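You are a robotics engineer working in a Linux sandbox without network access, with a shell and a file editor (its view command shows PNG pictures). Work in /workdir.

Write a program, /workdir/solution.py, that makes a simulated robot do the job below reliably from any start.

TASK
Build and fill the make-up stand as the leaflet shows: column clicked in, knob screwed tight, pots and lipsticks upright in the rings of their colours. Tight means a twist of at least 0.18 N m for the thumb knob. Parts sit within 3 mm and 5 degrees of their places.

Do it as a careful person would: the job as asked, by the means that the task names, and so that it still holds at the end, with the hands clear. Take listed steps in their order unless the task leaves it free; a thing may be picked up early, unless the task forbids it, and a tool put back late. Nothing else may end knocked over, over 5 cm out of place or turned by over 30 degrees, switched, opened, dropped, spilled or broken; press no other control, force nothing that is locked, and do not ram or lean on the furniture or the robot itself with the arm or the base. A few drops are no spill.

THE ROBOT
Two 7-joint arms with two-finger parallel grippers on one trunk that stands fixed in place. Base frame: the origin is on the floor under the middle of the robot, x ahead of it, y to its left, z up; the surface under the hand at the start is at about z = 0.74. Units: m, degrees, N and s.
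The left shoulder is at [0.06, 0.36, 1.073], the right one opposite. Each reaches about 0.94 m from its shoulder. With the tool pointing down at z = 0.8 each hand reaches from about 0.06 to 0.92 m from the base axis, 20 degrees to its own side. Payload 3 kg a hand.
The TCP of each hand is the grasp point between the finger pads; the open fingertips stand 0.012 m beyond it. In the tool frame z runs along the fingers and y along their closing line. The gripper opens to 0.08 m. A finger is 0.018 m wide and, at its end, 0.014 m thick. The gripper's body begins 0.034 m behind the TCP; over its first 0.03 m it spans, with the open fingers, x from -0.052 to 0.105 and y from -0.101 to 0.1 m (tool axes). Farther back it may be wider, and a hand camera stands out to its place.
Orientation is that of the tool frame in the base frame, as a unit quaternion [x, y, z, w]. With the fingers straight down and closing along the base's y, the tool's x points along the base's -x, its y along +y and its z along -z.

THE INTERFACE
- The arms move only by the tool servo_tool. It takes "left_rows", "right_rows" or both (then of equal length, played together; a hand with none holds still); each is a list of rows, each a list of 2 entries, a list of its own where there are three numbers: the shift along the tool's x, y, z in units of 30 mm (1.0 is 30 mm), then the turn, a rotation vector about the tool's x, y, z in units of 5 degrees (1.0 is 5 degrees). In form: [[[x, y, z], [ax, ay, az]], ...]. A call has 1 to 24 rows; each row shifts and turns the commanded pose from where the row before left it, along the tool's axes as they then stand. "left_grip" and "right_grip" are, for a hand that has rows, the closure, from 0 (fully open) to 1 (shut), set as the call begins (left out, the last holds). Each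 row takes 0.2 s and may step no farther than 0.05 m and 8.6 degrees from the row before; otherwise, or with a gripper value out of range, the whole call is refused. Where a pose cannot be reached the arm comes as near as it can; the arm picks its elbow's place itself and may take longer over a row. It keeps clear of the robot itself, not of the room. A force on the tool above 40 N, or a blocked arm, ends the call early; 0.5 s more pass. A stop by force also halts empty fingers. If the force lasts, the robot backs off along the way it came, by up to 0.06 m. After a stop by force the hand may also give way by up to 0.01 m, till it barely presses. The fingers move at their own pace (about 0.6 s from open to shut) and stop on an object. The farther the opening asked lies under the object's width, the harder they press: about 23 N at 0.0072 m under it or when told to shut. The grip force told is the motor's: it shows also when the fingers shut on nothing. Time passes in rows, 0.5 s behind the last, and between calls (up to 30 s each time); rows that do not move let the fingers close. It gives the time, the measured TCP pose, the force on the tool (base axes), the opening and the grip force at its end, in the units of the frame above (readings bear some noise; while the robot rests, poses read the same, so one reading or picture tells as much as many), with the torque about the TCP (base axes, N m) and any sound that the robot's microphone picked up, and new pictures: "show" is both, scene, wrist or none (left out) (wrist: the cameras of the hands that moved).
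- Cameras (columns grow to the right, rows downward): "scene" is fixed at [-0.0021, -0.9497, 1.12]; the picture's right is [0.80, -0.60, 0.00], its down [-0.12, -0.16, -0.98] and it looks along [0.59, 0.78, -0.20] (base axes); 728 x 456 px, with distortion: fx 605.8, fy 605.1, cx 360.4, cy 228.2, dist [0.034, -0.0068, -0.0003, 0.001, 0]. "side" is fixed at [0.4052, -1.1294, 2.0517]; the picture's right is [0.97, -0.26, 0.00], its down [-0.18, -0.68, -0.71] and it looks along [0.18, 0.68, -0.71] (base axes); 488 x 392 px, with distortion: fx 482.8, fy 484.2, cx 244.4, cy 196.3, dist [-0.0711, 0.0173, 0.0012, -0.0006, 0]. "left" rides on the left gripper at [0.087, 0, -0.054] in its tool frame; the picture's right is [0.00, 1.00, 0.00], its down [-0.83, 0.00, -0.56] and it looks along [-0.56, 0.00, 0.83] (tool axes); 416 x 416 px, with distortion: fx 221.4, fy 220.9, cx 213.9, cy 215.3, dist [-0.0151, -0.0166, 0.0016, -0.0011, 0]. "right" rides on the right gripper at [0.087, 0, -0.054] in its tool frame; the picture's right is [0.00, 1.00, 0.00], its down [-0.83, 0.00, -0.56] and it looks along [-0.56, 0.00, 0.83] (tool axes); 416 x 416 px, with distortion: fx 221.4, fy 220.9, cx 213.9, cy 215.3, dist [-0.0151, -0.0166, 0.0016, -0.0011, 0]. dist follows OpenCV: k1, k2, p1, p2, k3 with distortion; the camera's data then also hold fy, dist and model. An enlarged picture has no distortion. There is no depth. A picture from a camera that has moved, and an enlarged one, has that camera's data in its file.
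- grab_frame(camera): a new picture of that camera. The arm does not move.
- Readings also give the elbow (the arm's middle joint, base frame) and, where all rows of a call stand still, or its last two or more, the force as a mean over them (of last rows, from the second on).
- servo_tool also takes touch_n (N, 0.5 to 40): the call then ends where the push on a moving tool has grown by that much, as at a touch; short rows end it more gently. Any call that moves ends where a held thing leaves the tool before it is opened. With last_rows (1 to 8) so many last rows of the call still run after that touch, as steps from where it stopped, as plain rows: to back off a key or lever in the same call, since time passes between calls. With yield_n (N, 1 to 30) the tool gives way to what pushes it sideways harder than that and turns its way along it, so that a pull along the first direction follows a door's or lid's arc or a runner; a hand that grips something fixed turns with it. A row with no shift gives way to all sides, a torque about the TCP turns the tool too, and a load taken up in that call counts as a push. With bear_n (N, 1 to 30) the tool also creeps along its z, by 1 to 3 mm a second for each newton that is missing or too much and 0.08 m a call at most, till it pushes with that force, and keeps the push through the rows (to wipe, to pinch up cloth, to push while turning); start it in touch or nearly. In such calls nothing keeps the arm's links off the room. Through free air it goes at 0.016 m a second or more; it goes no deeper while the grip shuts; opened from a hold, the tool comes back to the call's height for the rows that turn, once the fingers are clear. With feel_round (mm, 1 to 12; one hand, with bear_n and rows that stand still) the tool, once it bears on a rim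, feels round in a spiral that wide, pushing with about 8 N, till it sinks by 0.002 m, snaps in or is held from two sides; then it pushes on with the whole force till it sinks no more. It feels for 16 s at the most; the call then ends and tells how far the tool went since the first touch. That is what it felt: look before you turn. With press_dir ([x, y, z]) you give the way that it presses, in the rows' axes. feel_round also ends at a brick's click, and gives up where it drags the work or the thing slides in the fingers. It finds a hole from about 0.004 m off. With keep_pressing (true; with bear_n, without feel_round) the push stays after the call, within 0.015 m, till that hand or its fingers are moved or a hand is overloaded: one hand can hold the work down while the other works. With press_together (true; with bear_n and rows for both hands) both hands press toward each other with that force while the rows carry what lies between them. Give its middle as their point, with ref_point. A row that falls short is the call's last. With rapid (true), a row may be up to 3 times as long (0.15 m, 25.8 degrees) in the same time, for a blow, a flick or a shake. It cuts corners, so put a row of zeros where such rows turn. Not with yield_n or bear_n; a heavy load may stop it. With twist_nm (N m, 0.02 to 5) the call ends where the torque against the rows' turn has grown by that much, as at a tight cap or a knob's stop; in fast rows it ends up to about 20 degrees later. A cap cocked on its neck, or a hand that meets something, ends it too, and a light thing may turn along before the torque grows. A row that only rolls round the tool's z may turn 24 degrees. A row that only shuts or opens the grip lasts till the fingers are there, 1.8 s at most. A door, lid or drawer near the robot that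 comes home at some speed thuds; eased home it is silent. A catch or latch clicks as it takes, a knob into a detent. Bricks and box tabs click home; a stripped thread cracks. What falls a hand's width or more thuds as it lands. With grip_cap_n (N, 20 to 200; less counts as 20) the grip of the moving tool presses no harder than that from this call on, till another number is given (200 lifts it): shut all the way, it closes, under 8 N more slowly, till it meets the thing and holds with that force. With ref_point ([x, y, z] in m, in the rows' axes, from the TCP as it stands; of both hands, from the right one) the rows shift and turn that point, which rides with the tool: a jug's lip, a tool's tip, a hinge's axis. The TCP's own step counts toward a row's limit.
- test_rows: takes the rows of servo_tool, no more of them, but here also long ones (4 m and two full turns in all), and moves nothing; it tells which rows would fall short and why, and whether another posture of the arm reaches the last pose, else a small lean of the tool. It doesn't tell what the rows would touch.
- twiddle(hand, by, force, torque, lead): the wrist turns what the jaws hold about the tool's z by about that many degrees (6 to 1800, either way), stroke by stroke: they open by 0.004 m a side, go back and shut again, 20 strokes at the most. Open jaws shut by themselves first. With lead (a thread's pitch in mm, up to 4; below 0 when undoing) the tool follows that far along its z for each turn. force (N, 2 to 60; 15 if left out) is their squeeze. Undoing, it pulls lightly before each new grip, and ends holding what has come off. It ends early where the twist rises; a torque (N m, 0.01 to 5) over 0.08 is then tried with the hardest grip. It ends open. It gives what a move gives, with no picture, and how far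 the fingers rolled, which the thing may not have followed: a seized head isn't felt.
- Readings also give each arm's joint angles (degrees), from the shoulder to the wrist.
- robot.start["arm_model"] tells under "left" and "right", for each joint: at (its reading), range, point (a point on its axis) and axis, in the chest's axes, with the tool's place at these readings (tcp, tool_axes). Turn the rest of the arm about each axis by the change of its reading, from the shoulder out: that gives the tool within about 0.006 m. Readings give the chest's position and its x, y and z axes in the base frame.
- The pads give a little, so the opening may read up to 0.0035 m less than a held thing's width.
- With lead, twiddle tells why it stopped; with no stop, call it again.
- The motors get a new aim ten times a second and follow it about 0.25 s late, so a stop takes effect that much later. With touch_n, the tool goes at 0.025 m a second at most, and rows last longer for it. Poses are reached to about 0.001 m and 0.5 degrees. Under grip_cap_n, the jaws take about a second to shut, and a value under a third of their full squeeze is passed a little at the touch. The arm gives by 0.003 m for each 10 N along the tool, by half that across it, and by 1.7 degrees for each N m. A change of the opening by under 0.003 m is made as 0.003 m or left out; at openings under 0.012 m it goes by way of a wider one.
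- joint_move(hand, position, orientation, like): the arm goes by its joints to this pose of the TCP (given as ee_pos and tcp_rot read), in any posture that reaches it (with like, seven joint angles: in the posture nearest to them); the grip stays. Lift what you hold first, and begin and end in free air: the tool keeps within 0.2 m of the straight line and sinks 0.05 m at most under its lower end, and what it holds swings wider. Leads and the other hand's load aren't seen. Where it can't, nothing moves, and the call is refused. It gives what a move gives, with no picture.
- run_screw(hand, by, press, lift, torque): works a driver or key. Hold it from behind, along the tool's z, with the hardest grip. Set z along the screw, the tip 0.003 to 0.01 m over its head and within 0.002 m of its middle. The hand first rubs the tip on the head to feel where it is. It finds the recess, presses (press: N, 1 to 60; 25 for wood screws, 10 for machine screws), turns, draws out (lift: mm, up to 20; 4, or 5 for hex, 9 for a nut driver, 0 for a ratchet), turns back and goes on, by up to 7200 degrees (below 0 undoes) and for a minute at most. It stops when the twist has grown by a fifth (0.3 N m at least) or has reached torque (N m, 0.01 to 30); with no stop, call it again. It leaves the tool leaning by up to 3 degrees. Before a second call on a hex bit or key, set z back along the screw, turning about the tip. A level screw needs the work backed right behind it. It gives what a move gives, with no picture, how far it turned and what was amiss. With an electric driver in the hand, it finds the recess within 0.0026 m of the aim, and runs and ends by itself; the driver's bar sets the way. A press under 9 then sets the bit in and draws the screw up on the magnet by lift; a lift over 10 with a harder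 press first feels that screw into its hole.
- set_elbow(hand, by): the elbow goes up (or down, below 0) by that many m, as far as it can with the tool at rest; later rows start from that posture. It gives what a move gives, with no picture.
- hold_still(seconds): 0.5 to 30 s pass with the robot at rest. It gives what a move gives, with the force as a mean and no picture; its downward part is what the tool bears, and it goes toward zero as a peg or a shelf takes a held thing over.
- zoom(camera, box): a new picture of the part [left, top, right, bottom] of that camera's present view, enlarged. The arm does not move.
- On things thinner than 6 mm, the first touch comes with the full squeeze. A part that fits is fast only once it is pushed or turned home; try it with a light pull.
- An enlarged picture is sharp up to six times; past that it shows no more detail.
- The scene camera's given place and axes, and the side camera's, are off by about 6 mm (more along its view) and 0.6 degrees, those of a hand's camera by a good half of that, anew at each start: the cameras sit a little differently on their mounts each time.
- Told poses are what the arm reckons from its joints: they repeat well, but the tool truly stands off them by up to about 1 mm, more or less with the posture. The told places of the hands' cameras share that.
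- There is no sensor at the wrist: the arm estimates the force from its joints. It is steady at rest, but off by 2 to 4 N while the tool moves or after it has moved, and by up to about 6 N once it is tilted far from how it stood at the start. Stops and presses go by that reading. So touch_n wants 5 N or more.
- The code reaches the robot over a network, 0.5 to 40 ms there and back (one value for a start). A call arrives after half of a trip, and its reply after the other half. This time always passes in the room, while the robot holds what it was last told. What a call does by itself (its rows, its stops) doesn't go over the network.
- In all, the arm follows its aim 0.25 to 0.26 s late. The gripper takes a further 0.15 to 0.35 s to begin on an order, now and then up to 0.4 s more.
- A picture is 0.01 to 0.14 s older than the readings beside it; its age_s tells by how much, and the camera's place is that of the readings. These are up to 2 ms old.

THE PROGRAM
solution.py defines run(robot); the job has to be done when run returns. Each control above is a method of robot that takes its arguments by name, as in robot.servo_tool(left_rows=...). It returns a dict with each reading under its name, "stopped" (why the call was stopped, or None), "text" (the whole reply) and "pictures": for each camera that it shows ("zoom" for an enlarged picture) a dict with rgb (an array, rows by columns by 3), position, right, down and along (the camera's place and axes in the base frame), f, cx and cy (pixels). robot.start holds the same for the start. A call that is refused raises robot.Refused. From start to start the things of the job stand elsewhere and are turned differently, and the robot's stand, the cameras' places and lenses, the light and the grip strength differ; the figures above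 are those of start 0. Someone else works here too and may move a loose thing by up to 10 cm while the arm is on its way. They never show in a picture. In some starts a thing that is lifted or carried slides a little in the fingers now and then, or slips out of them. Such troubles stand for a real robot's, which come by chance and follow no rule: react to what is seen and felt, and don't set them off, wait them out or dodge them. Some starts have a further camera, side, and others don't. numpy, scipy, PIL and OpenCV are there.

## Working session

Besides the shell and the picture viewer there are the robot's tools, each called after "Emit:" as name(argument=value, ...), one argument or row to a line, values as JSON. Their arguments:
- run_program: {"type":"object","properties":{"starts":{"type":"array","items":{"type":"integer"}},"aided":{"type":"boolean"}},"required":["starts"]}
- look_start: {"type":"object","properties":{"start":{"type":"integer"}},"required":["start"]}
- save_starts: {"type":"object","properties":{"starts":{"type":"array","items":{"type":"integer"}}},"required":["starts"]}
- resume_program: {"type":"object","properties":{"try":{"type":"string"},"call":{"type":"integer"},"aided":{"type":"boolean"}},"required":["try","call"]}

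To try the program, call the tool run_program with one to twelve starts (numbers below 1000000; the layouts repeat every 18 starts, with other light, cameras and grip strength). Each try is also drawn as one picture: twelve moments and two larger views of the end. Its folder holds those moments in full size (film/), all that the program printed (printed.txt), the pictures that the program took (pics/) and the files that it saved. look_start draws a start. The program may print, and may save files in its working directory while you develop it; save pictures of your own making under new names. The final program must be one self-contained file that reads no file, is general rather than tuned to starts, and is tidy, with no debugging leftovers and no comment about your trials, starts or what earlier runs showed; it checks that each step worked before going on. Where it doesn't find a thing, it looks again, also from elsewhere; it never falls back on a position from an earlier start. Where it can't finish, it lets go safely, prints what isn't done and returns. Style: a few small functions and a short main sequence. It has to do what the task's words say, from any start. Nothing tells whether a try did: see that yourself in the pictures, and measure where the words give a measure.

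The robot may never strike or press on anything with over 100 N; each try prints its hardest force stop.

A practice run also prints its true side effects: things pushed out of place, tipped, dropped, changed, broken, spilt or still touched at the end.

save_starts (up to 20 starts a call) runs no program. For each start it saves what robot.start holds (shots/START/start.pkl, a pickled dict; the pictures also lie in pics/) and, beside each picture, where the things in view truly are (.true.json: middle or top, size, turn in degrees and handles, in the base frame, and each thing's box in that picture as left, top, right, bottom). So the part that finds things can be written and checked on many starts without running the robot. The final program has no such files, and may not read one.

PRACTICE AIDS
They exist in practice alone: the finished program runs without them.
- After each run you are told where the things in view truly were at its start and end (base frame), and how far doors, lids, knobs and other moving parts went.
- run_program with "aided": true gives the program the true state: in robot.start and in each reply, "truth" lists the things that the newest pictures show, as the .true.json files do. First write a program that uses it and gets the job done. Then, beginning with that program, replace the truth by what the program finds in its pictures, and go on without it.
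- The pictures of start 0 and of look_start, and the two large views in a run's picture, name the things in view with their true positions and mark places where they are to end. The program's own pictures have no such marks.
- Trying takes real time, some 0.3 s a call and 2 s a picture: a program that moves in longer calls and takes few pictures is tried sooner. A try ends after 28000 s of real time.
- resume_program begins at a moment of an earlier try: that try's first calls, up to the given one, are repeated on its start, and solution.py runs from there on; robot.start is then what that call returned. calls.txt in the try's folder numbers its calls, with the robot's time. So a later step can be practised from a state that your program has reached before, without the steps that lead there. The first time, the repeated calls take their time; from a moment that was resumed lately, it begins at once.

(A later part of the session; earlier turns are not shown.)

Emit:
run_program(
  starts=[0,1,2,3,4,5,6,7,8],
  aided=true,
)

```text
start 0: the program ran to its end; ended at 35 s after 28 calls; force stops 0; side effects: none; picture: runs/006_start0/film.png
truly, at the start (base frame, m): stand base middle [0.762, 0.107, 0.759], turned -173.0 degrees; pink balm pot middle [0.772, -0.184, 0.765], turned -20.0 degrees; green balm pot middle [0.861, -0.066, 0.758], turned 52.0 degrees; pink balm pot middle [0.928, -0.285, 0.758], turned -140.0 degrees; green balm pot middle [0.759, -0.305, 0.765], turned 122.0 degrees; bamboo divider middle [0.681, 0.499, 0.782], turned 5.0 degrees; bamboo divider middle [0.687, 0.442, 0.782], turned 5.0 degrees; bamboo divider middle [0.692, 0.384, 0.782], turned 5.0 degrees; bamboo divider middle [0.698, 0.326, 0.782], turned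 5.0 degrees; upper deck middle [0.82, 0.473, 0.762], turned -85.0 degrees; red-cased lipstick middle [0.713, -0.176, 0.783], turned -159.0 degrees; purple-cased lipstick middle [0.582, -0.174, 0.776], turned -23.0 degrees; orange-cased lipstick middle [0.772, -0.122, 0.783], turned 71.0 degrees; red-cased lipstick middle [0.585, -0.225, 0.776], turned -112.0 degrees; purple-cased lipstick middle [0.574, -0.135, 0.776], turned -162.0 degrees; orange-cased lipstick middle [0.824, -0.237, 0.783], turned -19.0 degrees
truly, at the end (base frame, m): stand base middle [0.762, 0.107, 0.759], turned -173.0 degrees; pink balm pot middle [0.772, -0.184, 0.765], turned -20.0 degrees; green balm pot middle [0.861, -0.066, 0.758], turned 52.0 degrees; pink balm pot middle [0.928, -0.285, 0.758], turned -140.0 degrees; green balm pot middle [0.759, -0.305, 0.765], turned 122.0 degrees; bamboo divider middle [0.681, 0.499, 0.782], turned 5.0 degrees; bamboo divider middle [0.687, 0.442, 0.782], turned 5.0 degrees; bamboo divider middle [0.692, 0.384, 0.782], turned 5.0 degrees; bamboo divider middle [0.698, 0.326, 0.782], turned 5.0 degrees; upper deck middle [0.82, 0.473, 0.762], turned -85.0 degrees; red-cased lipstick middle [0.713, -0.176, 0.783], turned -159.0 degrees; purple-cased lipstick middle [0.582, -0.174, 0.776], turned -23.0 degrees; orange-cased lipstick middle [0.772, -0.122, 0.783], turned 71.0 degrees; red-cased lipstick middle [0.585, -0.225, 0.776], turned -112.0 degrees; purple-cased lipstick middle [0.574, -0.135, 0.776], turned -162.0 degrees; orange-cased lipstick middle [0.824, -0.237, 0.783], turned -19.0 degrees
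right t 1.8 err [-0.4  0.4 -0.1] [ 0.11 -0.11  0.  ] F [ 0.6 -1.3 -0.3] w 0.08 q [-0.1, -19.8, -4.7, 135.4, -1.6, 64.3, -3.9] None
left t 3.1 err [-0.4  0.9  0.1] [-0.11  0.23 -0.11] F [ 0.1 -0.1 -1. ] w 0.08 q [-4.7, 14.6, -4.0, 102.4, 1.2, 63.3, -9.2] None
left t 5.5 err [ 0.5 -1.3 -1. ] [ 0.13 -0.09  0.15] F [ 0.4  0.3 -0.2] w 0.08 q [16.9, 18.3, 5.7, 97.4, -2.2, 64.4, 43.4] None
left t 9.2 err [-47.9 -73.1 -12.2] [-16.97  -4.7  -66.13] F [ 0.3 -0.2 -0.5] w 0.08 q [31.0, 63.6, -62.8, 32.2, 43.5, 120.2, 118.8] None
left t 13.0 err [0.  0.8 0.6] [ 0.   -0.23 -0.11] F [ 0.1  0.  -0.1] w 0.08 q [94.7, 30.2, -87.4, 115.5, 33.1, 66.7, -6.7] None
left t 14.3 err [-0.   1.3 -0.6] [0.2  0.24 0.36] F [ 0.9  0.1 -0.8] w 0.08 q [82.0, 43.2, -65.0, 110.5, 47.6, 48.5, -4.7] None
left t 16.2 err [ 0.3 -1.3 -0.4] [-0.11  0.04 -0.26] F [ 0.6 -0.7  0.4] w 0.08 q [61.3, 35.9, -53.3, 107.4, 46.2, 50.1, -65.1] None
left t 18.6 err [-0.8 -0.6 -0.1] [-0.34 -0.23  0.11] F [ 0.7 -0.4 -0.1] w 0.08 q [110.4, 37.7, -125.0, 133.6, 32.0, 73.0, -31.3] None
right t 20.1 err [0.6 0.6 0.7] [-0.03  0.34  0.1 ] F [-1.2 -1.5  0.4] w 0.08 q [2.7, 10.3, -2.7, 108.3, 0.5, 61.7, -10.3] None
right t 22.2 err [ 0.4 -0.9 -1.7] [-0.26 -0.32 -0.33] F [ 0.4 -3.6  0.1] w 0.08 q [22.5, 23.5, 5.8, 89.7, -3.0, 66.8, 39.4] None
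right t 26.2 err [-34.1  64.  -13.2] [19.63 -3.34 74.19] F [ 0.  -1.2  1.1] w 0.08 q [35.9, 63.0, -56.8, 29.6, 40.7, 121.1, 119.5] None
right t 29.8 err [ 0.2 -0.4 -0.5] [-0.34 -0.11  0.46] F [1.6 0.  1.6] w 0.08 q [93.0, 21.6, -82.6, 116.1, 23.8, 63.0, -0.7] None
right t 32.9 err [ 1.6 -0.4  2.1] [ 0.37  0.24 -0.31] F [ 0.7 -1.3 -2.2] w 0.08 q [75.8, 54.0, -52.4, 79.3, 40.5, 58.6, 20.5] None
right t 34.8 err [-0.8  0.9  0.3] [ 0.01 -0.25 -0.02] F [ 0.1 -0.8 -1.1] w 0.08 q [63.9, 45.1, -43.0, 87.1, 40.8, 53.3, -41.3] None

start 1: the program ran to its end; ended at 38 s after 28 calls; force stops 0; side effects: none; picture: runs/006_start1/film.png
truly, at the start (base frame, m): stand base middle [0.783, 0.086, 0.759], turned 155.0 degrees; pink balm pot middle [0.753, -0.145, 0.765], turned 117.0 degrees; green balm pot middle [0.917, -0.125, 0.758], turned 18.0 degrees; pink balm pot middle [0.828, -0.284, 0.765], turned -75.0 degrees; green balm pot middle [0.763, -0.272, 0.765], turned 11.0 degrees; bamboo divider middle [0.63, 0.496, 0.782], turned 7.0 degrees; bamboo divider middle [0.637, 0.439, 0.782], turned 7.0 degrees; bamboo divider middle [0.644, 0.381, 0.782], turned 7.0 degrees; bamboo divider middle [0.65, 0.323, 0.782], turned 7.0 degrees; upper deck middle [0.769, 0.474, 0.762], turned -83.0 degrees; red-cased lipstick middle [0.637, -0.232, 0.783], turned -166.0 degrees; purple-cased lipstick middle [0.67, -0.118, 0.783], turned -170.0 degrees; orange-cased lipstick middle [0.701, -0.277, 0.783], turned -91.0 degrees; red-cased lipstick middle [0.815, -0.15, 0.783], turned -55.0 degrees; purple-cased lipstick middle [0.684, -0.17, 0.783], turned 91.0 degrees; orange-cased lipstick middle [0.575, -0.233, 0.776], turned 175.0 degrees
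truly, at the end (base frame, m): stand base middle [0.783, 0.086, 0.759], turned 155.0 degrees; pink balm pot middle [0.753, -0.145, 0.765], turned 117.0 degrees; green balm pot middle [0.917, -0.125, 0.758], turned 18.0 degrees; pink balm pot middle [0.828, -0.284, 0.765], turned -75.0 degrees; green balm pot middle [0.763, -0.272, 0.765], turned 11.0 degrees; bamboo divider middle [0.63, 0.496, 0.782], turned 7.0 degrees; bamboo divider middle [0.637, 0.439, 0.782], turned 7.0 degrees; bamboo divider middle [0.644, 0.381, 0.782], turned 7.0 degrees; bamboo divider middle [0.65, 0.323, 0.782], turned 7.0 degrees; upper deck middle [0.769, 0.474, 0.762], turned -83.0 degrees; red-cased lipstick middle [0.637, -0.232, 0.783], turned -166.0 degrees; purple-cased lipstick middle [0.67, -0.118, 0.783], turned -170.0 degrees; orange-cased lipstick middle [0.701, -0.277, 0.783], turned -91.0 degrees; red-cased lipstick middle [0.815, -0.15, 0.783], turned -55.0 degrees; purple-cased lipstick middle [0.684, -0.17, 0.783], turned 91.0 degrees; orange-cased lipstick middle [0.575, -0.233, 0.776], turned 175.0 degrees
right t 1.9 err [-0.3 -0.1 -0.7] [ 0.11 -0.11  0.  ] F [ 0.2 -0.2  0.2] w 0.0799 q [-1.2, -19.7, -3.7, 135.4, -1.3, 64.2, -4.2] None
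left t 3.5 err [-0.2  0.4 -0.5] [-0.11  0.   -0.11] F [-1.8 -1.9 -0.5] w 0.0799 q [-4.5, 14.6, -4.2, 102.6, 1.3, 62.9, -9.3] None
left t 5.9 err [ 0.6 -0.1 -0.3] [ 0.32  0.17 -0.08] F [-1.7 -1.1 -1.1] w 0.0799 q [17.1, 18.4, 5.5, 97.1, -2.3, 64.9, 43.2] None
left t 9.9 err [-47.9 -71.7 -12.4] [-17.21  -4.78 -65.64] F [-0.3 -0.1 -0.1] w 0.0799 q [30.3, 64.0, -63.3, 31.3, 44.7, 120.8, 119.2] None
left t 13.7 err [-0.8 -0.6 -0.2] [ 0.11  0.   -0.11] F [-1.   0.2  0.5] w 0.0799 q [94.6, 28.3, -86.4, 115.6, 31.1, 66.0, -5.2] None
left t 15.2 err [ 0.5  0.9 -0.2] [-0.12  0.24  0.1 ] F [-0.3 -0.1  0.2] w 0.0799 q [77.5, 45.1, -61.3, 104.1, 46.4, 50.1, -2.2] None
left t 17.4 err [-0.4 -0.4  1. ] [ 0.14 -0.19  0.03] F [-2.2  0.1 -1.3] w 0.0799 q [58.3, 38.5, -50.3, 101.6, 45.4, 51.4, -62.2] None
left t 19.7 err [ 0.2  0.4 -0.6] [-0.23 -0.46 -0.23] F [-0.5 -0.7 -1.5] w 0.0799 q [111.6, 36.4, -125.7, 133.7, 30.8, 71.9, -30.6] None
right t 22.1 err [-0.1  0.3  0. ] [-0.14  0.33  0.1 ] F [ 0.4 -0.4  1.3] w 0.0799 q [1.7, 10.1, -1.7, 108.6, 0.2, 61.6, -10.2] None
right t 25.0 err [-0.1 -0.7  0.7] [ 0.09 -0.24 -0.21] F [ 1.5 -1.7  1.6] w 0.0799 q [21.5, 23.3, 6.9, 89.8, -2.9, 66.8, 39.2] None
right t 28.9 err [-33.5  63.5 -12.3] [19.48 -3.59 74.2 ] F [ 0.4 -1.4  0.7] w 0.0799 q [36.2, 62.6, -56.4, 30.1, 40.0, 120.7, 119.5] None
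right t 32.5 err [-0.3  0.3  0.4] [-0.23  0.11  0.23] F [ 1.  -1.8 -0.2] w 0.0799 q [83.0, 10.1, -69.0, 116.7, 10.7, 60.3, 8.7] None
right t 35.4 err [3.1 0.  1.6] [ 0.17 -0.1  -0.68] F [ 1.3 -0.8 -0.6] w 0.0799 q [68.6, 50.9, -44.7, 78.5, 32.8, 56.1, 22.1] None
right t 38.1 err [-0.1 -0.2 -1.4] [0.02 0.26 0.01] F [-0.5 -0.4  1.5] w 0.0799 q [53.3, 42.8, -32.4, 84.9, 32.4, 51.8, -39.2] None

start 2: the program ran to its end; ended at 39 s after 28 calls; force stops 0; side effects: none; picture: runs/006_start2/film.png
truly, at the start (base frame, m): stand base middle [0.77, 0.12, 0.759], turned 125.0 degrees; pink balm pot middle [0.788, -0.122, 0.765], turned -89.0 degrees; green balm pot middle [0.929, -0.202, 0.758], turned 124.0 degrees; pink balm pot middle [0.93, -0.285, 0.758], turned -25.0 degrees; green balm pot middle [0.803, -0.212, 0.765], turned 77.0 degrees; bamboo divider middle [0.698, 0.514, 0.782], turned 2.0 degrees; bamboo divider middle [0.7, 0.456, 0.782], turned 2.0 degrees; bamboo divider middle [0.702, 0.398, 0.782], turned 2.0 degrees; bamboo divider middle [0.704, 0.34, 0.782], turned 2.0 degrees; upper deck middle [0.835, 0.48, 0.762], turned -88.0 degrees; red-cased lipstick middle [0.572, -0.179, 0.776], turned 75.0 degrees; purple-cased lipstick middle [0.582, -0.263, 0.776], turned -112.0 degrees; orange-cased lipstick middle [0.688, -0.175, 0.783], turned -88.0 degrees; red-cased lipstick middle [0.638, -0.256, 0.783], turned 177.0 degrees; purple-cased lipstick middle [0.671, -0.127, 0.783], turned 7.0 degrees; orange-cased lipstick middle [0.587, -0.136, 0.776], turned 9.0 degrees
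truly, at the end (base frame, m): stand base middle [0.77, 0.12, 0.759], turned 125.0 degrees; pink balm pot middle [0.788, -0.122, 0.765], turned -89.0 degrees; green balm pot middle [0.929, -0.202, 0.758], turned 124.0 degrees; pink balm pot middle [0.93, -0.285, 0.758], turned -25.0 degrees; green balm pot middle [0.803, -0.212, 0.765], turned 77.0 degrees; bamboo divider middle [0.698, 0.514, 0.782], turned 2.0 degrees; bamboo divider middle [0.7, 0.456, 0.782], turned 2.0 degrees; bamboo divider middle [0.702, 0.398, 0.782], turned 2.0 degrees; bamboo divider middle [0.704, 0.34, 0.782], turned 2.0 degrees; upper deck middle [0.835, 0.48, 0.762], turned -88.0 degrees; red-cased lipstick middle [0.572, -0.179, 0.776], turned 75.0 degrees; purple-cased lipstick middle [0.582, -0.263, 0.776], turned -112.0 degrees; orange-cased lipstick middle [0.688, -0.175, 0.783], turned -88.0 degrees; red-cased lipstick middle [0.638, -0.256, 0.783], turned 177.0 degrees; purple-cased lipstick middle [0.671, -0.127, 0.783], turned 7.0 degrees; orange-cased lipstick middle [0.587, -0.136, 0.776], turned 9.0 degrees
right t 1.8 err [ 0.  -0.1 -0.4] [ 0.23 -0.11 -0.11] F [ 0.5  0.1 -1.7] w 0.0801 q [-0.4, -19.7, -4.5, 135.3, -1.5, 64.2, -3.9] None
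left t 5.5 err [-1.4  0.5 -0.3] [-0.11  0.    0.  ] F [ 0.5 -0.1  0.1] w 0.0801 q [-30.9, 15.5, 24.9, 102.9, -7.2, 63.1, -3.6] None
left t 7.9 err [-0.8 -0.5  0. ] [ 0.21  0.15 -0.08] F [ 0.7 -2.9  0.9] w 0.0801 q [-4.4, 20.5, 30.1, 97.2, -11.1, 65.5, 48.7] None
left t 11.8 err [-47.6 -72.1 -13.2] [-17.22  -4.54 -65.62] F [ 0.3 -1.1  1.8] w 0.0801 q [29.3, 64.9, -64.2, 29.1, 46.2, 121.8, 119.7] None
left t 16.4 err [0.8 0.5 0.1] [-0.23 -0.23 -0.23] F [ 1.6  0.8 -1.2] w 0.0801 q [94.4, 29.6, -86.9, 115.4, 32.7, 66.5, -6.5] None
left t 17.7 err [-0.3  0.6 -0.9] [0.22 0.36 0.13] F [ 1.3 -0.6 -2.1] w 0.0801 q [80.5, 43.7, -65.0, 109.9, 48.3, 48.9, -6.6] None
left t 19.6 err [-0.5 -1.3  0.7] [-0.11 -0.21 -0.14] F [ 0.4 -3.5 -0.3] w 0.0801 q [58.9, 35.8, -52.2, 106.6, 45.7, 50.1, -66.0] None
left t 21.9 err [ 0.2 -0.1  0.5] [ 0.    0.   -0.23] F [-1.1 -2.7 -2.1] w 0.0801 q [109.9, 37.6, -124.5, 133.2, 31.7, 73.1, -31.4] None
right t 23.5 err [0.  1.1 0.2] [ 0.09  0.24 -0.13] F [1.1 0.1 0.6] w 0.0801 q [2.4, 10.2, -2.4, 108.4, 0.5, 61.7, -10.2] None
right t 25.6 err [-1.7 -0.3 -1.7] [-0.7  -0.05  0.24] F [ 0.5  0.  -0.8] w 0.0801 q [22.4, 23.5, 6.2, 89.8, -3.4, 67.1, 39.2] None
right t 30.1 err [-13.7  24.2  -7.4] [ -7.22   1.08 -29.21] F [ 0.4  0.9 -0.5] w 0.0801 q [2.8, 60.8, 26.0, 24.6, -2.1, 118.1, -119.2] None
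right t 34.4 err [-0.9  0.3  0.5] [-0.23  0.11 -0.23] F [ 1.6  1.1 -0.1] w 0.0801 q [3.0, 3.8, 13.8, 117.0, -1.3, 59.5, 17.7] None
right t 36.8 err [-0.7  0.6  2.1] [ 0.24  0.02 -0.09] F [ 0.8 -0.7  0.1] w 0.0801 q [29.8, 43.9, 14.3, 76.0, -19.8, 54.6, 50.2] None
right t 38.7 err [ 0.2  0.6 -0.7] [ 0.05 -0.11  0.24] F [ 0.8 -0.3  0. ] w 0.0801 q [10.2, 42.1, 26.9, 84.2, -18.9, 48.7, -9.4] None

start 3: the program ran to its end; ended at 36 s after 28 calls; force stops 0; side effects: none; picture: runs/006_start3/film.png
truly, at the start (base frame, m): stand base middle [0.712, 0.107, 0.759], turned 54.0 degrees; pink balm pot middle [0.748, -0.116, 0.765], turned -146.0 degrees; green balm pot middle [0.922, -0.143, 0.758], turned 77.0 degrees; pink balm pot middle [0.832, -0.285, 0.765], turned -74.0 degrees; green balm pot middle [0.811, -0.21, 0.765], turned -144.0 degrees; bamboo divider middle [0.632, 0.487, 0.782], turned -2.0 degrees; bamboo divider middle [0.63, 0.429, 0.782], turned -2.0 degrees; bamboo divider middle [0.629, 0.371, 0.782], turned -2.0 degrees; bamboo divider middle [0.627, 0.313, 0.782], turned -2.0 degrees; upper deck middle [0.767, 0.443, 0.762], turned -92.0 degrees; red-cased lipstick middle [0.585, -0.192, 0.776], turned 51.0 degrees; purple-cased lipstick middle [0.59, -0.144, 0.776], turned 165.0 degrees; orange-cased lipstick middle [0.705, -0.28, 0.783], turned -90.0 degrees; red-cased lipstick middle [0.58, -0.246, 0.776], turned -159.0 degrees; purple-cased lipstick middle [0.897, -0.289, 0.776], turned 87.0 degrees; orange-cased lipstick middle [0.77, -0.296, 0.783], turned 121.0 degrees
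truly, at the end (base frame, m): stand base middle [0.712, 0.107, 0.759], turned 54.0 degrees; pink balm pot middle [0.748, -0.116, 0.765], turned -146.0 degrees; green balm pot middle [0.922, -0.143, 0.758], turned 77.0 degrees; pink balm pot middle [0.832, -0.285, 0.765], turned -74.0 degrees; green balm pot middle [0.811, -0.21, 0.765], turned -144.0 degrees; bamboo divider middle [0.632, 0.487, 0.782], turned -2.0 degrees; bamboo divider middle [0.63, 0.429, 0.782], turned -2.0 degrees; bamboo divider middle [0.629, 0.371, 0.782], turned -2.0 degrees; bamboo divider middle [0.627, 0.313, 0.782], turned -2.0 degrees; upper deck middle [0.767, 0.443, 0.762], turned -92.0 degrees; red-cased lipstick middle [0.585, -0.192, 0.776], turned 51.0 degrees; purple-cased lipstick middle [0.59, -0.144, 0.776], turned 165.0 degrees; orange-cased lipstick middle [0.705, -0.28, 0.783], turned -90.0 degrees; red-cased lipstick middle [0.58, -0.246, 0.776], turned -159.0 degrees; purple-cased lipstick middle [0.897, -0.289, 0.776], turned 87.0 degrees; orange-cased lipstick middle [0.77, -0.296, 0.783], turned 121.0 degrees
right t 1.9 err [ 0.6 -0.3 -0.6] [ 0.23 -0.11  0.  ] F [-0.9  0.2  0. ] w 0.08 q [-0.3, -19.7, -4.6, 135.3, -1.5, 64.2, -3.9] None
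left t 3.5 err [-0.3  0.3  0.6] [-0.11  0.11 -0.11] F [-2.3 -0.6  0.3] w 0.08 q [-6.9, 14.6, -1.6, 102.4, 0.6, 63.2, -8.7] None
left t 5.9 err [ 0.8 -0.2 -0.5] [0.34 0.06 0.28] F [-1.8  1.2 -0.6] w 0.08 q [15.1, 18.4, 7.7, 97.1, -2.9, 64.7, 44.0] None
left t 9.5 err [-47.3 -72.4 -13.1] [-17.46  -4.86 -66.11] F [-1.7  0.3 -0.3] w 0.08 q [30.2, 63.8, -62.4, 31.2, 43.9, 120.6, 118.9] None
left t 13.3 err [-0.1  0.1 -0.1] [ 0.34 -0.11 -0.23] F [-1.1 -0.2 -0.2] w 0.08 q [94.3, 26.7, -85.6, 115.7, 29.2, 65.1, -4.2] None
left t 14.8 err [-0.5 -0.5  0.1] [-0.13  0.48  0.22] F [-2.   0.3  0.1] w 0.08 q [91.4, 36.8, -68.6, 120.7, 44.8, 43.8, -2.8] None
left t 16.8 err [ 0.7  0.9 -0. ] [ 0.1  -0.04 -0.09] F [-2.6 -1.  -1. ] w 0.08 q [67.9, 27.2, -55.4, 119.0, 41.7, 43.6, -63.2] None
left t 19.0 err [-2.3 -0.9 -0.8] [-0.34 -0.57  0.34] F [-1.  -0.5 -1.1] w 0.08 q [113.1, 36.1, -126.9, 134.3, 30.3, 71.6, -29.6] None
right t 20.9 err [-0.7  0.8 -0.5] [-0.25  0.21 -0.02] F [-1.3 -0.5  0.8] w 0.08 q [2.5, 10.0, -2.6, 108.9, 0.2, 61.4, -10.1] None
right t 23.1 err [-0.3 -1.1  0.8] [-0.35 -0.08  0.13] F [-1.   1.5  1. ] w 0.08 q [22.3, 23.5, 6.1, 89.4, -3.0, 67.4, 39.0] None
right t 27.7 err [-14.2  25.   -7.2] [ -7.31   1.31 -29.16] F [0.5 1.6 0.6] w 0.08 q [1.8, 57.9, 25.1, 30.0, -0.8, 115.7, -119.3] None
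right t 31.9 err [-0.5  0.8  1.4] [-0.23 -0.23 -0.46] F [ 0.2 -0.4  0.8] w 0.08 q [3.1, 3.7, 13.8, 117.1, -1.4, 59.2, 18.0] None
right t 34.3 err [-1.6  0.6 -0.3] [-0.13  0.13  0.22] F [-1.6  1.2  2.5] w 0.08 q [28.7, 34.2, 16.1, 93.0, -21.0, 48.3, 54.7] None
right t 36.2 err [-0.4  0.3  1.1] [ 0.26 -0.02  0.26] F [-2.   0.3 -0.3] w 0.08 q [7.0, 32.2, 29.1, 100.9, -17.3, 41.7, -7.2] None

start 4: the program ran to its end; ended at 37 s after 28 calls; force stops 0; side effects: none; picture: runs/006_start4/film.png
truly, at the start (base frame, m): stand base middle [0.756, 0.163, 0.759], turned -1.0 degrees; pink balm pot middle [0.78, -0.085, 0.765], turned -120.0 degrees; green balm pot middle [0.926, -0.219, 0.758], turned 152.0 degrees; pink balm pot middle [0.832, -0.235, 0.765], turned -74.0 degrees; green balm pot middle [0.805, -0.158, 0.765], turned 139.0 degrees; bamboo divider middle [0.652, 0.546, 0.782], turned 0.0 degrees; bamboo divider middle [0.653, 0.488, 0.782], turned 0.0 degrees; bamboo divider middle [0.653, 0.43, 0.782], turned 0.0 degrees; bamboo divider middle [0.653, 0.372, 0.782], turned 0.0 degrees; upper deck middle [0.788, 0.508, 0.762], turned -90.0 degrees; red-cased lipstick middle [0.763, -0.249, 0.783], turned -98.0 degrees; purple-cased lipstick middle [0.671, -0.098, 0.783], turned -145.0 degrees; orange-cased lipstick middle [0.573, -0.232, 0.776], turned 41.0 degrees; red-cased lipstick middle [0.621, -0.22, 0.783], turned -93.0 degrees; purple-cased lipstick middle [0.572, -0.114, 0.776], turned 40.0 degrees; orange-cased lipstick middle [0.716, -0.208, 0.783], turned -149.0 degrees
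truly, at the end (base frame, m): stand base middle [0.756, 0.163, 0.759], turned -1.0 degrees; pink balm pot middle [0.78, -0.085, 0.765], turned -120.0 degrees; green balm pot middle [0.926, -0.219, 0.758], turned 152.0 degrees; pink balm pot middle [0.832, -0.235, 0.765], turned -74.0 degrees; green balm pot middle [0.805, -0.158, 0.765], turned 139.0 degrees; bamboo divider middle [0.652, 0.546, 0.782], turned 0.0 degrees; bamboo divider middle [0.653, 0.488, 0.782], turned 0.0 degrees; bamboo divider middle [0.653, 0.43, 0.782], turned 0.0 degrees; bamboo divider middle [0.653, 0.372, 0.782], turned 0.0 degrees; upper deck middle [0.788, 0.508, 0.762], turned -90.0 degrees; red-cased lipstick middle [0.763, -0.249, 0.783], turned -98.0 degrees; purple-cased lipstick middle [0.671, -0.098, 0.783], turned -145.0 degrees; orange-cased lipstick middle [0.573, -0.232, 0.776], turned 41.0 degrees; red-cased lipstick middle [0.621, -0.22, 0.783], turned -93.0 degrees; purple-cased lipstick middle [0.572, -0.114, 0.776], turned 40.0 degrees; orange-cased lipstick middle [0.716, -0.208, 0.783], turned -149.0 degrees
right t 2.3 err [ 0.  -0.3  0. ] [ 0.11 -0.11  0.11] F [-0.3  2.  -1.1] w 0.08 q [6.4, -20.0, -10.8, 135.2, -3.9, 64.5, -2.1] None
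left t 3.6 err [-0.3  0.2 -0.1] [-0.11  0.23 -0.11] F [-0.1 -1.5  0.8] w 0.08 q [-2.9, 14.7, -5.9, 102.4, 1.7, 63.2, -9.5] None
left t 6.0 err [ 1.  -0.3 -1.5] [ 0.15 -0.21  0.28] F [-0.8 -0.1  1. ] w 0.08 q [18.4, 18.2, 3.9, 97.5, -1.7, 64.2, 43.1] None
left t 10.0 err [-48.  -72.8 -12.4] [-17.08  -4.47 -65.98] F [ 1.2 -2.9  0.1] w 0.08 q [29.5, 65.1, -64.8, 28.9, 46.5, 121.9, 119.3] None
left t 13.8 err [ 0.4  0.4 -0.7] [ 0.11  0.   -0.23] F [0.8 0.3 0.6] w 0.08 q [94.3, 31.2, -87.3, 115.2, 34.0, 67.3, -7.3] None
left t 15.3 err [-0.5  0.5  0.8] [-0.26  0.02  0.32] F [ 0.3 -0.1  1.4] w 0.08 q [82.4, 40.4, -68.0, 116.7, 49.1, 46.2, -11.5] None
left t 17.2 err [ 0.4 -1.6  0.6] [ 0.05 -0.16 -0.24] F [-0.3 -2.3  1.4] w 0.08 q [58.5, 33.0, -54.2, 111.3, 45.3, 48.9, -70.3] None
left t 19.4 err [ 0.2 -0.1 -0.1] [-0.23 -0.23  0.  ] F [-0.2 -1.7 -0.1] w 0.08 q [109.0, 38.5, -124.0, 133.3, 32.9, 73.5, -32.1] None
right t 20.9 err [ 0.4  0.6 -0.7] [-0.03  0.34  0.1 ] F [-3.1  0.  -0.9] w 0.08 q [8.9, 10.4, -9.3, 108.5, 1.8, 61.5, -11.3] None
right t 23.9 err [ 1.2 -2.   0. ] [ 0.08 -0.35 -0.21] F [-1.2 -0.7 -0.7] w 0.08 q [27.1, 23.3, 0.0, 89.7, -0.1, 66.7, 37.3] None
right t 28.5 err [-34.2  64.6 -12.7] [19.39 -3.32 74.26] F [-1.5 -0.7 -0.6] w 0.08 q [36.1, 63.7, -59.0, 28.9, 42.6, 121.6, 119.5] None
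right t 32.2 err [-0.8 -0.1  0. ] [0.11 0.   0.23] F [-2.6  0.3  0.6] w 0.08 q [88.6, 13.4, -75.7, 116.8, 15.0, 60.7, 5.6] None
right t 34.8 err [ 1.9 -1.  -0.9] [-0.07  0.24 -0.47] F [-1.6 -1.2 -1.8] w 0.08 q [71.2, 58.1, -46.8, 66.6, 35.8, 62.4, 28.7] None
right t 36.8 err [-0.4  1.6  0.2] [ 0.23 -0.05  0.77] F [ 0.4 -0.6 -0.3] w 0.08 q [60.5, 47.2, -35.8, 79.2, 35.2, 54.2, -33.8] None

start 5: the program ran to its end; ended at 35 s after 28 calls; force stops 0; side effects: none; picture: runs/006_start5/film.png
truly, at the start (base frame, m): stand base middle [0.71, 0.037, 0.759], turned -48.0 degrees; pink balm pot middle [0.816, -0.195, 0.765], turned -20.0 degrees; green balm pot middle [0.904, -0.259, 0.758], turned -1.0 degrees; pink balm pot middle [0.819, -0.342, 0.765], turned -146.0 degrees; green balm pot middle [0.578, -0.249, 0.758], turned 153.0 degrees; bamboo divider middle [0.662, 0.437, 0.782], turned 0.0 degrees; bamboo divider middle [0.662, 0.379, 0.782], turned 0.0 degrees; bamboo divider middle [0.662, 0.321, 0.782], turned 0.0 degrees; bamboo divider middle [0.662, 0.263, 0.782], turned 0.0 degrees; upper deck middle [0.798, 0.398, 0.762], turned -90.0 degrees; red-cased lipstick middle [0.645, -0.227, 0.783], turned -41.0 degrees; purple-cased lipstick middle [0.66, -0.297, 0.783], turned 10.0 degrees; orange-cased lipstick middle [0.815, -0.286, 0.783], turned -27.0 degrees; red-cased lipstick middle [0.765, -0.264, 0.783], turned 145.0 degrees; purple-cased lipstick middle [0.627, -0.365, 0.783], turned 139.0 degrees; orange-cased lipstick middle [0.76, -0.306, 0.783], turned 69.0 degrees
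truly, at the end (base frame, m): stand base middle [0.71, 0.037, 0.759], turned -48.0 degrees; pink balm pot middle [0.816, -0.195, 0.765], turned -20.0 degrees; green balm pot middle [0.904, -0.259, 0.758], turned -1.0 degrees; pink balm pot middle [0.819, -0.342, 0.765], turned -146.0 degrees; green balm pot middle [0.578, -0.249, 0.758], turned 153.0 degrees; bamboo divider middle [0.662, 0.437, 0.782], turned 0.0 degrees; bamboo divider middle [0.662, 0.379, 0.782], turned 0.0 degrees; bamboo divider middle [0.662, 0.321, 0.782], turned 0.0 degrees; bamboo divider middle [0.662, 0.263, 0.782], turned 0.0 degrees; upper deck middle [0.798, 0.398, 0.762], turned -90.0 degrees; red-cased lipstick middle [0.645, -0.227, 0.783], turned -41.0 degrees; purple-cased lipstick middle [0.66, -0.297, 0.783], turned 10.0 degrees; orange-cased lipstick middle [0.815, -0.286, 0.783], turned -27.0 degrees; red-cased lipstick middle [0.765, -0.264, 0.783], turned 145.0 degrees; purple-cased lipstick middle [0.627, -0.365, 0.783], turned 139.0 degrees; orange-cased lipstick middle [0.76, -0.306, 0.783], turned 69.0 degrees
right t 1.9 err [0.1 0.2 0. ] [ 0.11 -0.11  0.  ] F [ 2.3  0.5 -2. ] w 0.0801 q [-1.5, -19.8, -3.4, 135.3, -1.1, 64.3, -4.3] None
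left t 4.0 err [ 0.   0.7 -0.5] [-0.23  0.11 -0.11] F [-2.  -0.4 -0.1] w 0.0801 q [0.0, 14.8, -9.1, 102.3, 2.8, 63.2, -10.2] None
left t 6.4 err [ 0.2 -0.3 -1.3] [ 0.27 -0.19  0.17] F [-0.9  0.1  0.3] w 0.0801 q [21.1, 18.1, 1.0, 97.5, -0.7, 64.3, 42.6] None
left t 10.0 err [-48.2 -72.7 -12.4] [-17.41  -4.47 -66.26] F [-1.4  0.6 -0.4] w 0.0801 q [29.3, 64.4, -62.5, 29.4, 44.3, 121.5, 119.2] None
left t 13.8 err [-0.1  0.  -1.1] [ 0.23 -0.34 -0.46] F [-0.6 -0.5  0.8] w 0.0801 q [94.7, 28.6, -86.5, 115.8, 31.4, 65.5, -5.8] None
left t 15.3 err [1.4 0.1 0.6] [0.31 0.24 0.37] F [-1.9  2.2  1.2] w 0.0801 q [92.8, 42.8, -67.1, 113.0, 46.6, 48.2, 3.6] None
left t 17.3 err [-0.9 -0.3 -0. ] [-0.41 -0.08 -0.32] F [-1.3  1.5  0.6] w 0.0801 q [73.0, 31.1, -55.2, 114.8, 44.4, 45.3, -58.1] None
left t 19.6 err [ 0.  -0.2 -0.6] [ 0.   -0.11  0.34] F [-1.5 -2.6 -0.3] w 0.0801 q [112.7, 35.6, -126.3, 133.7, 29.7, 71.7, -29.3] None
right t 21.2 err [ 0.4 -0.2  0.1] [-0.03  0.34  0.21] F [ 2.6 -0.1 -0.6] w 0.0801 q [1.3, 10.2, -1.4, 108.4, 0.2, 61.7, -10.3] None
right t 23.4 err [-0.2  0.3 -0.6] [-0.36 -0.2  -0.33] F [ 2.   0.1 -2.7] w 0.0801 q [21.6, 23.6, 7.1, 89.5, -3.5, 67.1, 39.8] None
right t 27.1 err [-34.2  64.2 -14.1] [19.67 -3.43 74.36] F [1.2 1.6 0.3] w 0.0801 q [36.9, 63.2, -59.1, 30.5, 42.2, 121.0, 118.7] None
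right t 30.8 err [-0.4 -0.1  0.6] [ 0.   -0.23  0.23] F [ 0.6 -0.8 -1.5] w 0.0801 q [92.9, 19.9, -81.9, 116.4, 22.3, 62.4, 0.6] None
right t 32.7 err [0.9 0.4 0.3] [-0.2   0.36 -0.36] F [ 0.7 -0.9 -0.3] w 0.0801 q [87.8, 43.0, -58.2, 103.4, 39.7, 49.4, 14.6] None
right t 34.7 err [-0.4  0.  -0.6] [ 0.4  -0.34  0.4 ] F [ 0.7 -1.2  0.2] w 0.0801 q [69.4, 31.9, -45.7, 108.7, 38.7, 44.0, -47.5] None

start 6: the program ran to its end; ended at 36 s after 28 calls; force stops 0; side effects: none; picture: runs/006_start6/film.png
truly, at the start (base frame, m): stand base middle [0.707, 0.004, 0.759], turned 133.0 degrees; pink balm pot middle [0.82, -0.254, 0.765], turned 101.0 degrees; green balm pot middle [0.911, -0.285, 0.758], turned -93.0 degrees; pink balm pot middle [0.832, -0.385, 0.765], turned -74.0 degrees; green balm pot middle [0.741, -0.331, 0.765], turned -124.0 degrees; bamboo divider middle [0.64, 0.41, 0.782], turned -1.0 degrees; bamboo divider middle [0.639, 0.352, 0.782], turned -1.0 degrees; bamboo divider middle [0.638, 0.294, 0.782], turned -1.0 degrees; bamboo divider middle [0.637, 0.236, 0.782], turned -1.0 degrees; upper deck middle [0.775, 0.369, 0.762], turned -91.0 degrees; red-cased lipstick middle [0.589, -0.234, 0.776], turned -171.0 degrees; purple-cased lipstick middle [0.684, -0.281, 0.783], turned -105.0 degrees; orange-cased lipstick middle [0.57, -0.326, 0.776], turned -24.0 degrees; red-cased lipstick middle [0.587, -0.377, 0.776], turned -14.0 degrees; purple-cased lipstick middle [0.705, -0.24, 0.783], turned -90.0 degrees; orange-cased lipstick middle [0.725, -0.392, 0.783], turned 41.0 degrees
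truly, at the end (base frame, m): stand base middle [0.707, 0.004, 0.759], turned 133.0 degrees; pink balm pot middle [0.82, -0.254, 0.765], turned 101.0 degrees; green balm pot middle [0.911, -0.285, 0.758], turned -93.0 degrees; pink balm pot middle [0.832, -0.385, 0.765], turned -74.0 degrees; green balm pot middle [0.741, -0.331, 0.765], turned -124.0 degrees; bamboo divider middle [0.64, 0.41, 0.782], turned -1.0 degrees; bamboo divider middle [0.639, 0.352, 0.782], turned -1.0 degrees; bamboo divider middle [0.638, 0.294, 0.782], turned -1.0 degrees; bamboo divider middle [0.637, 0.236, 0.782], turned -1.0 degrees; upper deck middle [0.775, 0.369, 0.762], turned -91.0 degrees; red-cased lipstick middle [0.589, -0.234, 0.776], turned -171.0 degrees; purple-cased lipstick middle [0.684, -0.281, 0.783], turned -105.0 degrees; orange-cased lipstick middle [0.57, -0.326, 0.776], turned -24.0 degrees; red-cased lipstick middle [0.587, -0.377, 0.776], turned -14.0 degrees; purple-cased lipstick middle [0.705, -0.24, 0.783], turned -90.0 degrees; orange-cased lipstick middle [0.725, -0.392, 0.783], turned 41.0 degrees
right t 1.8 err [-0.3 -0.9  0.6] [ 0.23  0.   -0.11] F [-0.9  1.6 -0.3] w 0.0799 q [3.4, -19.9, -8.0, 135.1, -2.8, 64.6, -2.9] None
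left t 4.1 err [-0.2  0.4 -0.9] [-0.11  0.11 -0.11] F [ 0.9 -0.8 -0.5] w 0.0799 q [-1.5, 14.7, -7.5, 102.5, 2.3, 63.1, -9.9] None
left t 6.4 err [ 0.7  0.7 -0.1] [ 0.04 -0.23  0.04] F [ 1.2 -0.1 -1.1] w 0.0799 q [19.7, 18.0, 2.4, 97.6, -1.1, 64.3, 42.5] None
left t 10.0 err [-48.5 -73.8 -13. ] [-16.92  -4.31 -66.28] F [ 3.1 -3.1  0.2] w 0.0799 q [29.8, 63.4, -60.0, 30.7, 41.3, 120.5, 119.4] None
left t 13.9 err [-0.4  0.5  0.9] [-0.34 -0.11 -0.34] F [ 2.5 -2.3 -0.8] w 0.0799 q [93.9, 23.2, -84.1, 116.1, 26.2, 63.8, -2.3] None
left t 15.6 err [ 1.6  0.8 -0.9] [0.44 0.02 0.27] F [ 1.1 -1.1  0.4] w 0.0799 q [90.6, 41.3, -62.1, 110.0, 41.8, 47.0, 9.4] None
left t 17.5 err [-0.7 -0.8  0.6] [-0.48 -0.17 -0.06] F [ 0.8 -2.3 -0.4] w 0.0799 q [70.6, 29.7, -49.3, 113.2, 40.1, 43.4, -51.9] None
left t 20.1 err [-0.1 -0.2  0.2] [-0.34 -0.11  0.23] F [ 2.4 -1.2 -1. ] w 0.0799 q [117.7, 32.0, -130.0, 133.9, 25.9, 70.0, -26.3] None
right t 21.6 err [ 0.1  1.1 -0.9] [-0.24  0.09  0.21] F [-2.4  1.2  1.4] w 0.0799 q [6.0, 10.1, -6.2, 108.9, 1.0, 61.1, -10.8] None
right t 23.7 err [ 1.2  0.1 -0.1] [-0.36 -0.2   0.13] F [-1.4 -0.5  1.1] w 0.0799 q [25.0, 23.7, 2.9, 89.1, -1.7, 67.2, 38.2] None
right t 28.2 err [-14.1  24.9  -5.5] [ -7.26   1.34 -29.43] F [-0.4  0.2  0.3] w 0.0799 q [3.7, 60.2, 22.4, 24.7, 1.0, 118.1, -119.5] None
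right t 32.5 err [-0.7  0.  -0.2] [ 0.   -0.23 -0.23] F [-0.4  0.1 -0.1] w 0.0799 q [5.7, 3.7, 11.1, 117.3, -0.9, 58.9, 17.4] None
right t 34.2 err [-0.5 -0.2 -0.6] [-0.57  0.48 -0.05] F [ 0.1 -0.4  0.4] w 0.0799 q [21.9, 23.0, 14.2, 110.8, -17.5, 40.6, 47.4] None
right t 36.1 err [-0.9  0.2  0.1] [ 0.4  -0.34  0.4 ] F [-1.2  0.8  0. ] w 0.0799 q [-0.4, 22.5, 26.6, 114.9, -8.8, 35.6, -20.1] None

start 7: the program ran to its end; ended at 35 s after 28 calls; force stops 0; side effects: none; picture: runs/006_start7/film.png
truly, at the start (base frame, m): stand base middle [0.77, 0.045, 0.759], turned -90.0 degrees; pink balm pot middle [0.641, -0.297, 0.765], turned 162.0 degrees; green balm pot middle [0.871, -0.095, 0.758], turned -20.0 degrees; pink balm pot middle [0.804, -0.355, 0.765], turned 33.0 degrees; green balm pot middle [0.793, -0.198, 0.765], turned 173.0 degrees; bamboo divider middle [0.689, 0.47, 0.782], turned 9.0 degrees; bamboo divider middle [0.699, 0.413, 0.782], turned 9.0 degrees; bamboo divider middle [0.708, 0.356, 0.782], turned 9.0 degrees; bamboo divider middle [0.718, 0.298, 0.782], turned 9.0 degrees; upper deck middle [0.83, 0.454, 0.762], turned -81.0 degrees; red-cased lipstick middle [0.747, -0.334, 0.783], turned 57.0 degrees; purple-cased lipstick middle [0.573, -0.223, 0.776], turned 152.0 degrees; orange-cased lipstick middle [0.637, -0.217, 0.783], turned 153.0 degrees; red-cased lipstick middle [0.632, -0.166, 0.783], turned -147.0 degrees; purple-cased lipstick middle [0.571, -0.289, 0.776], turned 126.0 degrees; orange-cased lipstick middle [0.696, -0.301, 0.783], turned 134.0 degrees
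truly, at the end (base frame, m): stand base middle [0.77, 0.045, 0.759], turned -90.0 degrees; pink balm pot middle [0.641, -0.297, 0.765], turned 162.0 degrees; green balm pot middle [0.871, -0.095, 0.758], turned -20.0 degrees; pink balm pot middle [0.804, -0.355, 0.765], turned 33.0 degrees; green balm pot middle [0.793, -0.198, 0.765], turned 173.0 degrees; bamboo divider middle [0.689, 0.47, 0.782], turned 9.0 degrees; bamboo divider middle [0.699, 0.413, 0.782], turned 9.0 degrees; bamboo divider middle [0.708, 0.356, 0.782], turned 9.0 degrees; bamboo divider middle [0.718, 0.298, 0.782], turned 9.0 degrees; upper deck middle [0.83, 0.454, 0.762], turned -81.0 degrees; red-cased lipstick middle [0.747, -0.334, 0.783], turned 57.0 degrees; purple-cased lipstick middle [0.573, -0.223, 0.776], turned 152.0 degrees; orange-cased lipstick middle [0.637, -0.217, 0.783], turned 153.0 degrees; red-cased lipstick middle [0.632, -0.166, 0.783], turned -147.0 degrees; purple-cased lipstick middle [0.571, -0.289, 0.776], turned 126.0 degrees; orange-cased lipstick middle [0.696, -0.301, 0.783], turned 134.0 degrees
right t 1.8 err [0.4 0.3 0.3] [ 0.34  0.11 -0.23] F [-0.8  1.5 -0.8] w 0.0799 q [2.4, -19.6, -7.1, 134.9, -2.3, 64.6, -3.1] None
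left t 4.0 err [-0.2  0.8 -0.1] [-0.11  0.23 -0.11] F [-0.5 -0.3 -0.2] w 0.0799 q [-4.8, 14.7, -3.9, 102.3, 1.2, 63.2, -9.3] None
left t 6.3 err [ 0.8 -0.5 -0.6] [ 0.51 -0.26  0.04] F [-0.3  0.7  0.8] w 0.0799 q [16.9, 18.3, 5.7, 97.4, -2.6, 64.4, 43.5] None
left t 10.3 err [-48.2 -73.  -12.9] [-17.22  -4.48 -66.04] F [ 0.5 -0.1  0.2] w 0.0799 q [30.0, 64.8, -64.9, 30.0, 46.3, 121.6, 118.9] None
left t 14.1 err [-0.3  0.2 -0.1] [-0.11 -0.11 -0.23] F [ 1.3 -0.2  0.1] w 0.0799 q [94.3, 26.6, -85.6, 115.8, 29.6, 65.0, -4.4] None
left t 15.8 err [ 1.   1.6 -1.1] [0.21 0.13 0.25] F [-0.7  0.5  0.7] w 0.0799 q [80.1, 46.1, -60.8, 102.3, 45.5, 50.7, 2.5] None
left t 17.8 err [-0.1 -1.8  0.5] [ 0.04  0.09 -0.25] F [ 0.1 -0.5  0.2] w 0.0799 q [61.0, 37.9, -48.8, 101.6, 43.9, 50.6, -57.6] None
left t 20.3 err [-1.5  0.  -1.5] [-0.34 -0.34  0.23] F [ 0.3  0.  -0.2] w 0.0799 q [114.3, 34.6, -127.6, 134.2, 28.9, 71.0, -28.7] None
right t 21.8 err [-0.4  1.1  0.1] [-0.57 -0.05  0.44] F [-1.7  1.   2.2] w 0.0799 q [5.2, 10.0, -5.2, 108.9, 0.3, 61.1, -10.5] None
right t 24.0 err [ 1.  -1.   0.8] [ 0.12  0.1  -0.1 ] F [ 0.6 -0.5 -0.4] w 0.0799 q [24.1, 23.6, 3.8, 89.1, -1.5, 67.4, 38.2] None
right t 27.7 err [-33.6  64.5 -12.3] [19.75 -3.71 74.29] F [-0.1  1.7  0.1] w 0.0799 q [36.8, 63.2, -59.2, 30.4, 42.6, 121.0, 118.9] None
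right t 31.2 err [-0.7 -0.1 -0.5] [ 0.    0.   -0.11] F [ 0.  -0.8  1. ] w 0.0799 q [91.7, 17.5, -80.0, 116.6, 19.7, 61.8, 2.6] None
right t 33.2 err [ 0.1 -0.4 -0.2] [-0.44  0.02 -0.27] F [ 0.7 -2.1  0.6] w 0.0799 q [76.1, 48.6, -52.7, 89.7, 38.6, 53.6, 15.0] None
right t 35.2 err [ 0.5 -0.3  0.2] [ 0.35 -0.24  0.41] F [-1.2 -0.6 -0.8] w 0.0799 q [58.8, 39.8, -40.1, 93.7, 38.2, 49.9, -46.5] None

start 8: the program ran to its end; ended at 37 s after 28 calls; force stops 0; side effects: none; picture: runs/006_start8/film.png
truly, at the start (base frame, m): stand base middle [0.715, 0.005, 0.759], turned 174.0 degrees; pink balm pot middle [0.755, -0.203, 0.765], turned -162.0 degrees; green balm pot middle [0.929, -0.206, 0.758], turned -24.0 degrees; pink balm pot middle [0.916, -0.353, 0.758], turned 0.0 degrees; green balm pot middle [0.811, -0.275, 0.765], turned 109.0 degrees; bamboo divider middle [0.636, 0.451, 0.782], turned 7.0 degrees; bamboo divider middle [0.643, 0.393, 0.782], turned 7.0 degrees; bamboo divider middle [0.65, 0.336, 0.782], turned 7.0 degrees; bamboo divider middle [0.657, 0.278, 0.782], turned 7.0 degrees; upper deck middle [0.776, 0.428, 0.762], turned -83.0 degrees; red-cased lipstick middle [0.766, -0.347, 0.783], turned -14.0 degrees; purple-cased lipstick middle [0.681, -0.176, 0.783], turned -118.0 degrees; orange-cased lipstick middle [0.674, -0.26, 0.783], turned 46.0 degrees; red-cased lipstick middle [0.626, -0.308, 0.783], turned -150.0 degrees; purple-cased lipstick middle [0.625, -0.269, 0.783], turned -152.0 degrees; orange-cased lipstick middle [0.581, -0.258, 0.776], turned 27.0 degrees
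truly, at the end (base frame, m): stand base middle [0.715, 0.005, 0.759], turned 174.0 degrees; pink balm pot middle [0.755, -0.203, 0.765], turned -162.0 degrees; green balm pot middle [0.929, -0.206, 0.758], turned -24.0 degrees; pink balm pot middle [0.916, -0.353, 0.758], turned 0.0 degrees; green balm pot middle [0.811, -0.275, 0.765], turned 109.0 degrees; bamboo divider middle [0.636, 0.451, 0.782], turned 7.0 degrees; bamboo divider middle [0.643, 0.393, 0.782], turned 7.0 degrees; bamboo divider middle [0.65, 0.336, 0.782], turned 7.0 degrees; bamboo divider middle [0.657, 0.278, 0.782], turned 7.0 degrees; upper deck middle [0.776, 0.428, 0.762], turned -83.0 degrees; red-cased lipstick middle [0.766, -0.347, 0.783], turned -14.0 degrees; purple-cased lipstick middle [0.681, -0.176, 0.783], turned -118.0 degrees; orange-cased lipstick middle [0.674, -0.26, 0.783], turned 46.0 degrees; red-cased lipstick middle [0.626, -0.308, 0.783], turned -150.0 degrees; purple-cased lipstick middle [0.625, -0.269, 0.783], turned -152.0 degrees; orange-cased lipstick middle [0.581, -0.258, 0.776], turned 27.0 degrees
right t 1.4 err [-0.1 -0.1 -0.2] [ 0.11 -0.11  0.11] F [-0.7 -1.4 -1.6] w 0.08 q [-0.8, -19.7, -4.1, 135.2, -1.4, 64.4, -4.1] None
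left t 3.3 err [ 0.1  0.4 -0.5] [-0.11  0.11 -0.11] F [-0.4  0.2  0.1] w 0.08 q [-4.8, 14.7, -3.9, 102.5, 1.3, 63.0, -9.2] None
left t 5.7 err [ 0.5  0.  -0.9] [ 0.34  0.06 -0.08] F [-1.2  0.8  0.2] w 0.08 q [16.8, 18.3, 5.7, 97.3, -2.3, 64.6, 43.2] None
left t 9.3 err [-48.  -72.5 -12.1] [-17.15  -4.51 -65.8 ] F [ 0.   1.4 -0.8] w 0.08 q [29.4, 65.1, -65.1, 28.9, 46.9, 122.1, 119.5] None
left t 13.1 err [-0.4  0.2 -0.6] [ 0.   -0.34 -0.34] F [ 1.5  0.2 -1.8] w 0.08 q [94.8, 31.4, -87.8, 115.5, 34.5, 67.0, -7.8] None
left t 15.0 err [ 0.6 -0.5  0.3] [-0.15  0.24  0.45] F [ 1.8  3.8 -0.5] w 0.08 q [92.6, 47.2, -67.1, 107.8, 49.5, 51.7, 5.3] None
left t 17.0 err [1.  1.  0.5] [ 0.3   0.1  -0.24] F [-1.4  0.7  2.6] w 0.08 q [75.7, 36.3, -57.4, 110.2, 47.5, 48.8, -56.2] None
left t 19.6 err [-2.  -0.5 -1.4] [-0.46 -0.11  0.  ] F [ 0.4  1.2 -1.3] w 0.08 q [110.4, 37.8, -124.9, 133.9, 32.1, 72.9, -31.6] None
right t 21.1 err [-0.1  0.2  0.1] [-0.36  0.2  -0.24] F [-1.3 -1.6 -0.2] w 0.08 q [2.0, 10.2, -2.1, 108.6, 0.1, 61.6, -9.9] None
right t 24.0 err [-0.6 -1.9  0.9] [ 0.21 -0.25  0.13] F [ 0.4 -0.9 -1. ] w 0.08 q [21.6, 23.0, 6.6, 90.1, -2.7, 66.6, 38.7] None
right t 29.3 err [-16.   26.9  -6.3] [ -7.89   1.71 -30.13] F [-2.  -2.1 -0.7] w 0.08 q [2.9, 60.6, 26.1, 24.8, -1.9, 118.3, -117.7] None
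right t 33.6 err [ 0.1 -0.4  0. ] [ 0.   -0.11 -0.34] F [-0.2 -0.7 -0.9] w 0.08 q [4.4, 3.8, 12.2, 117.1, -1.0, 59.0, 17.5] None
right t 35.4 err [-0.7  0.2 -0.3] [-0.13  0.24  0.22] F [-0.5 -0.4 -1.2] w 0.08 q [21.0, 24.0, 14.8, 109.5, -17.8, 40.4, 46.8] None
right t 37.4 err [-0.1 -0.6  0.2] [ 0.16 -0.32  0.13] F [ 0.1  0.1 -1.6] w 0.08 q [-1.0, 23.9, 27.1, 112.9, -10.2, 36.5, -19.2] None
```

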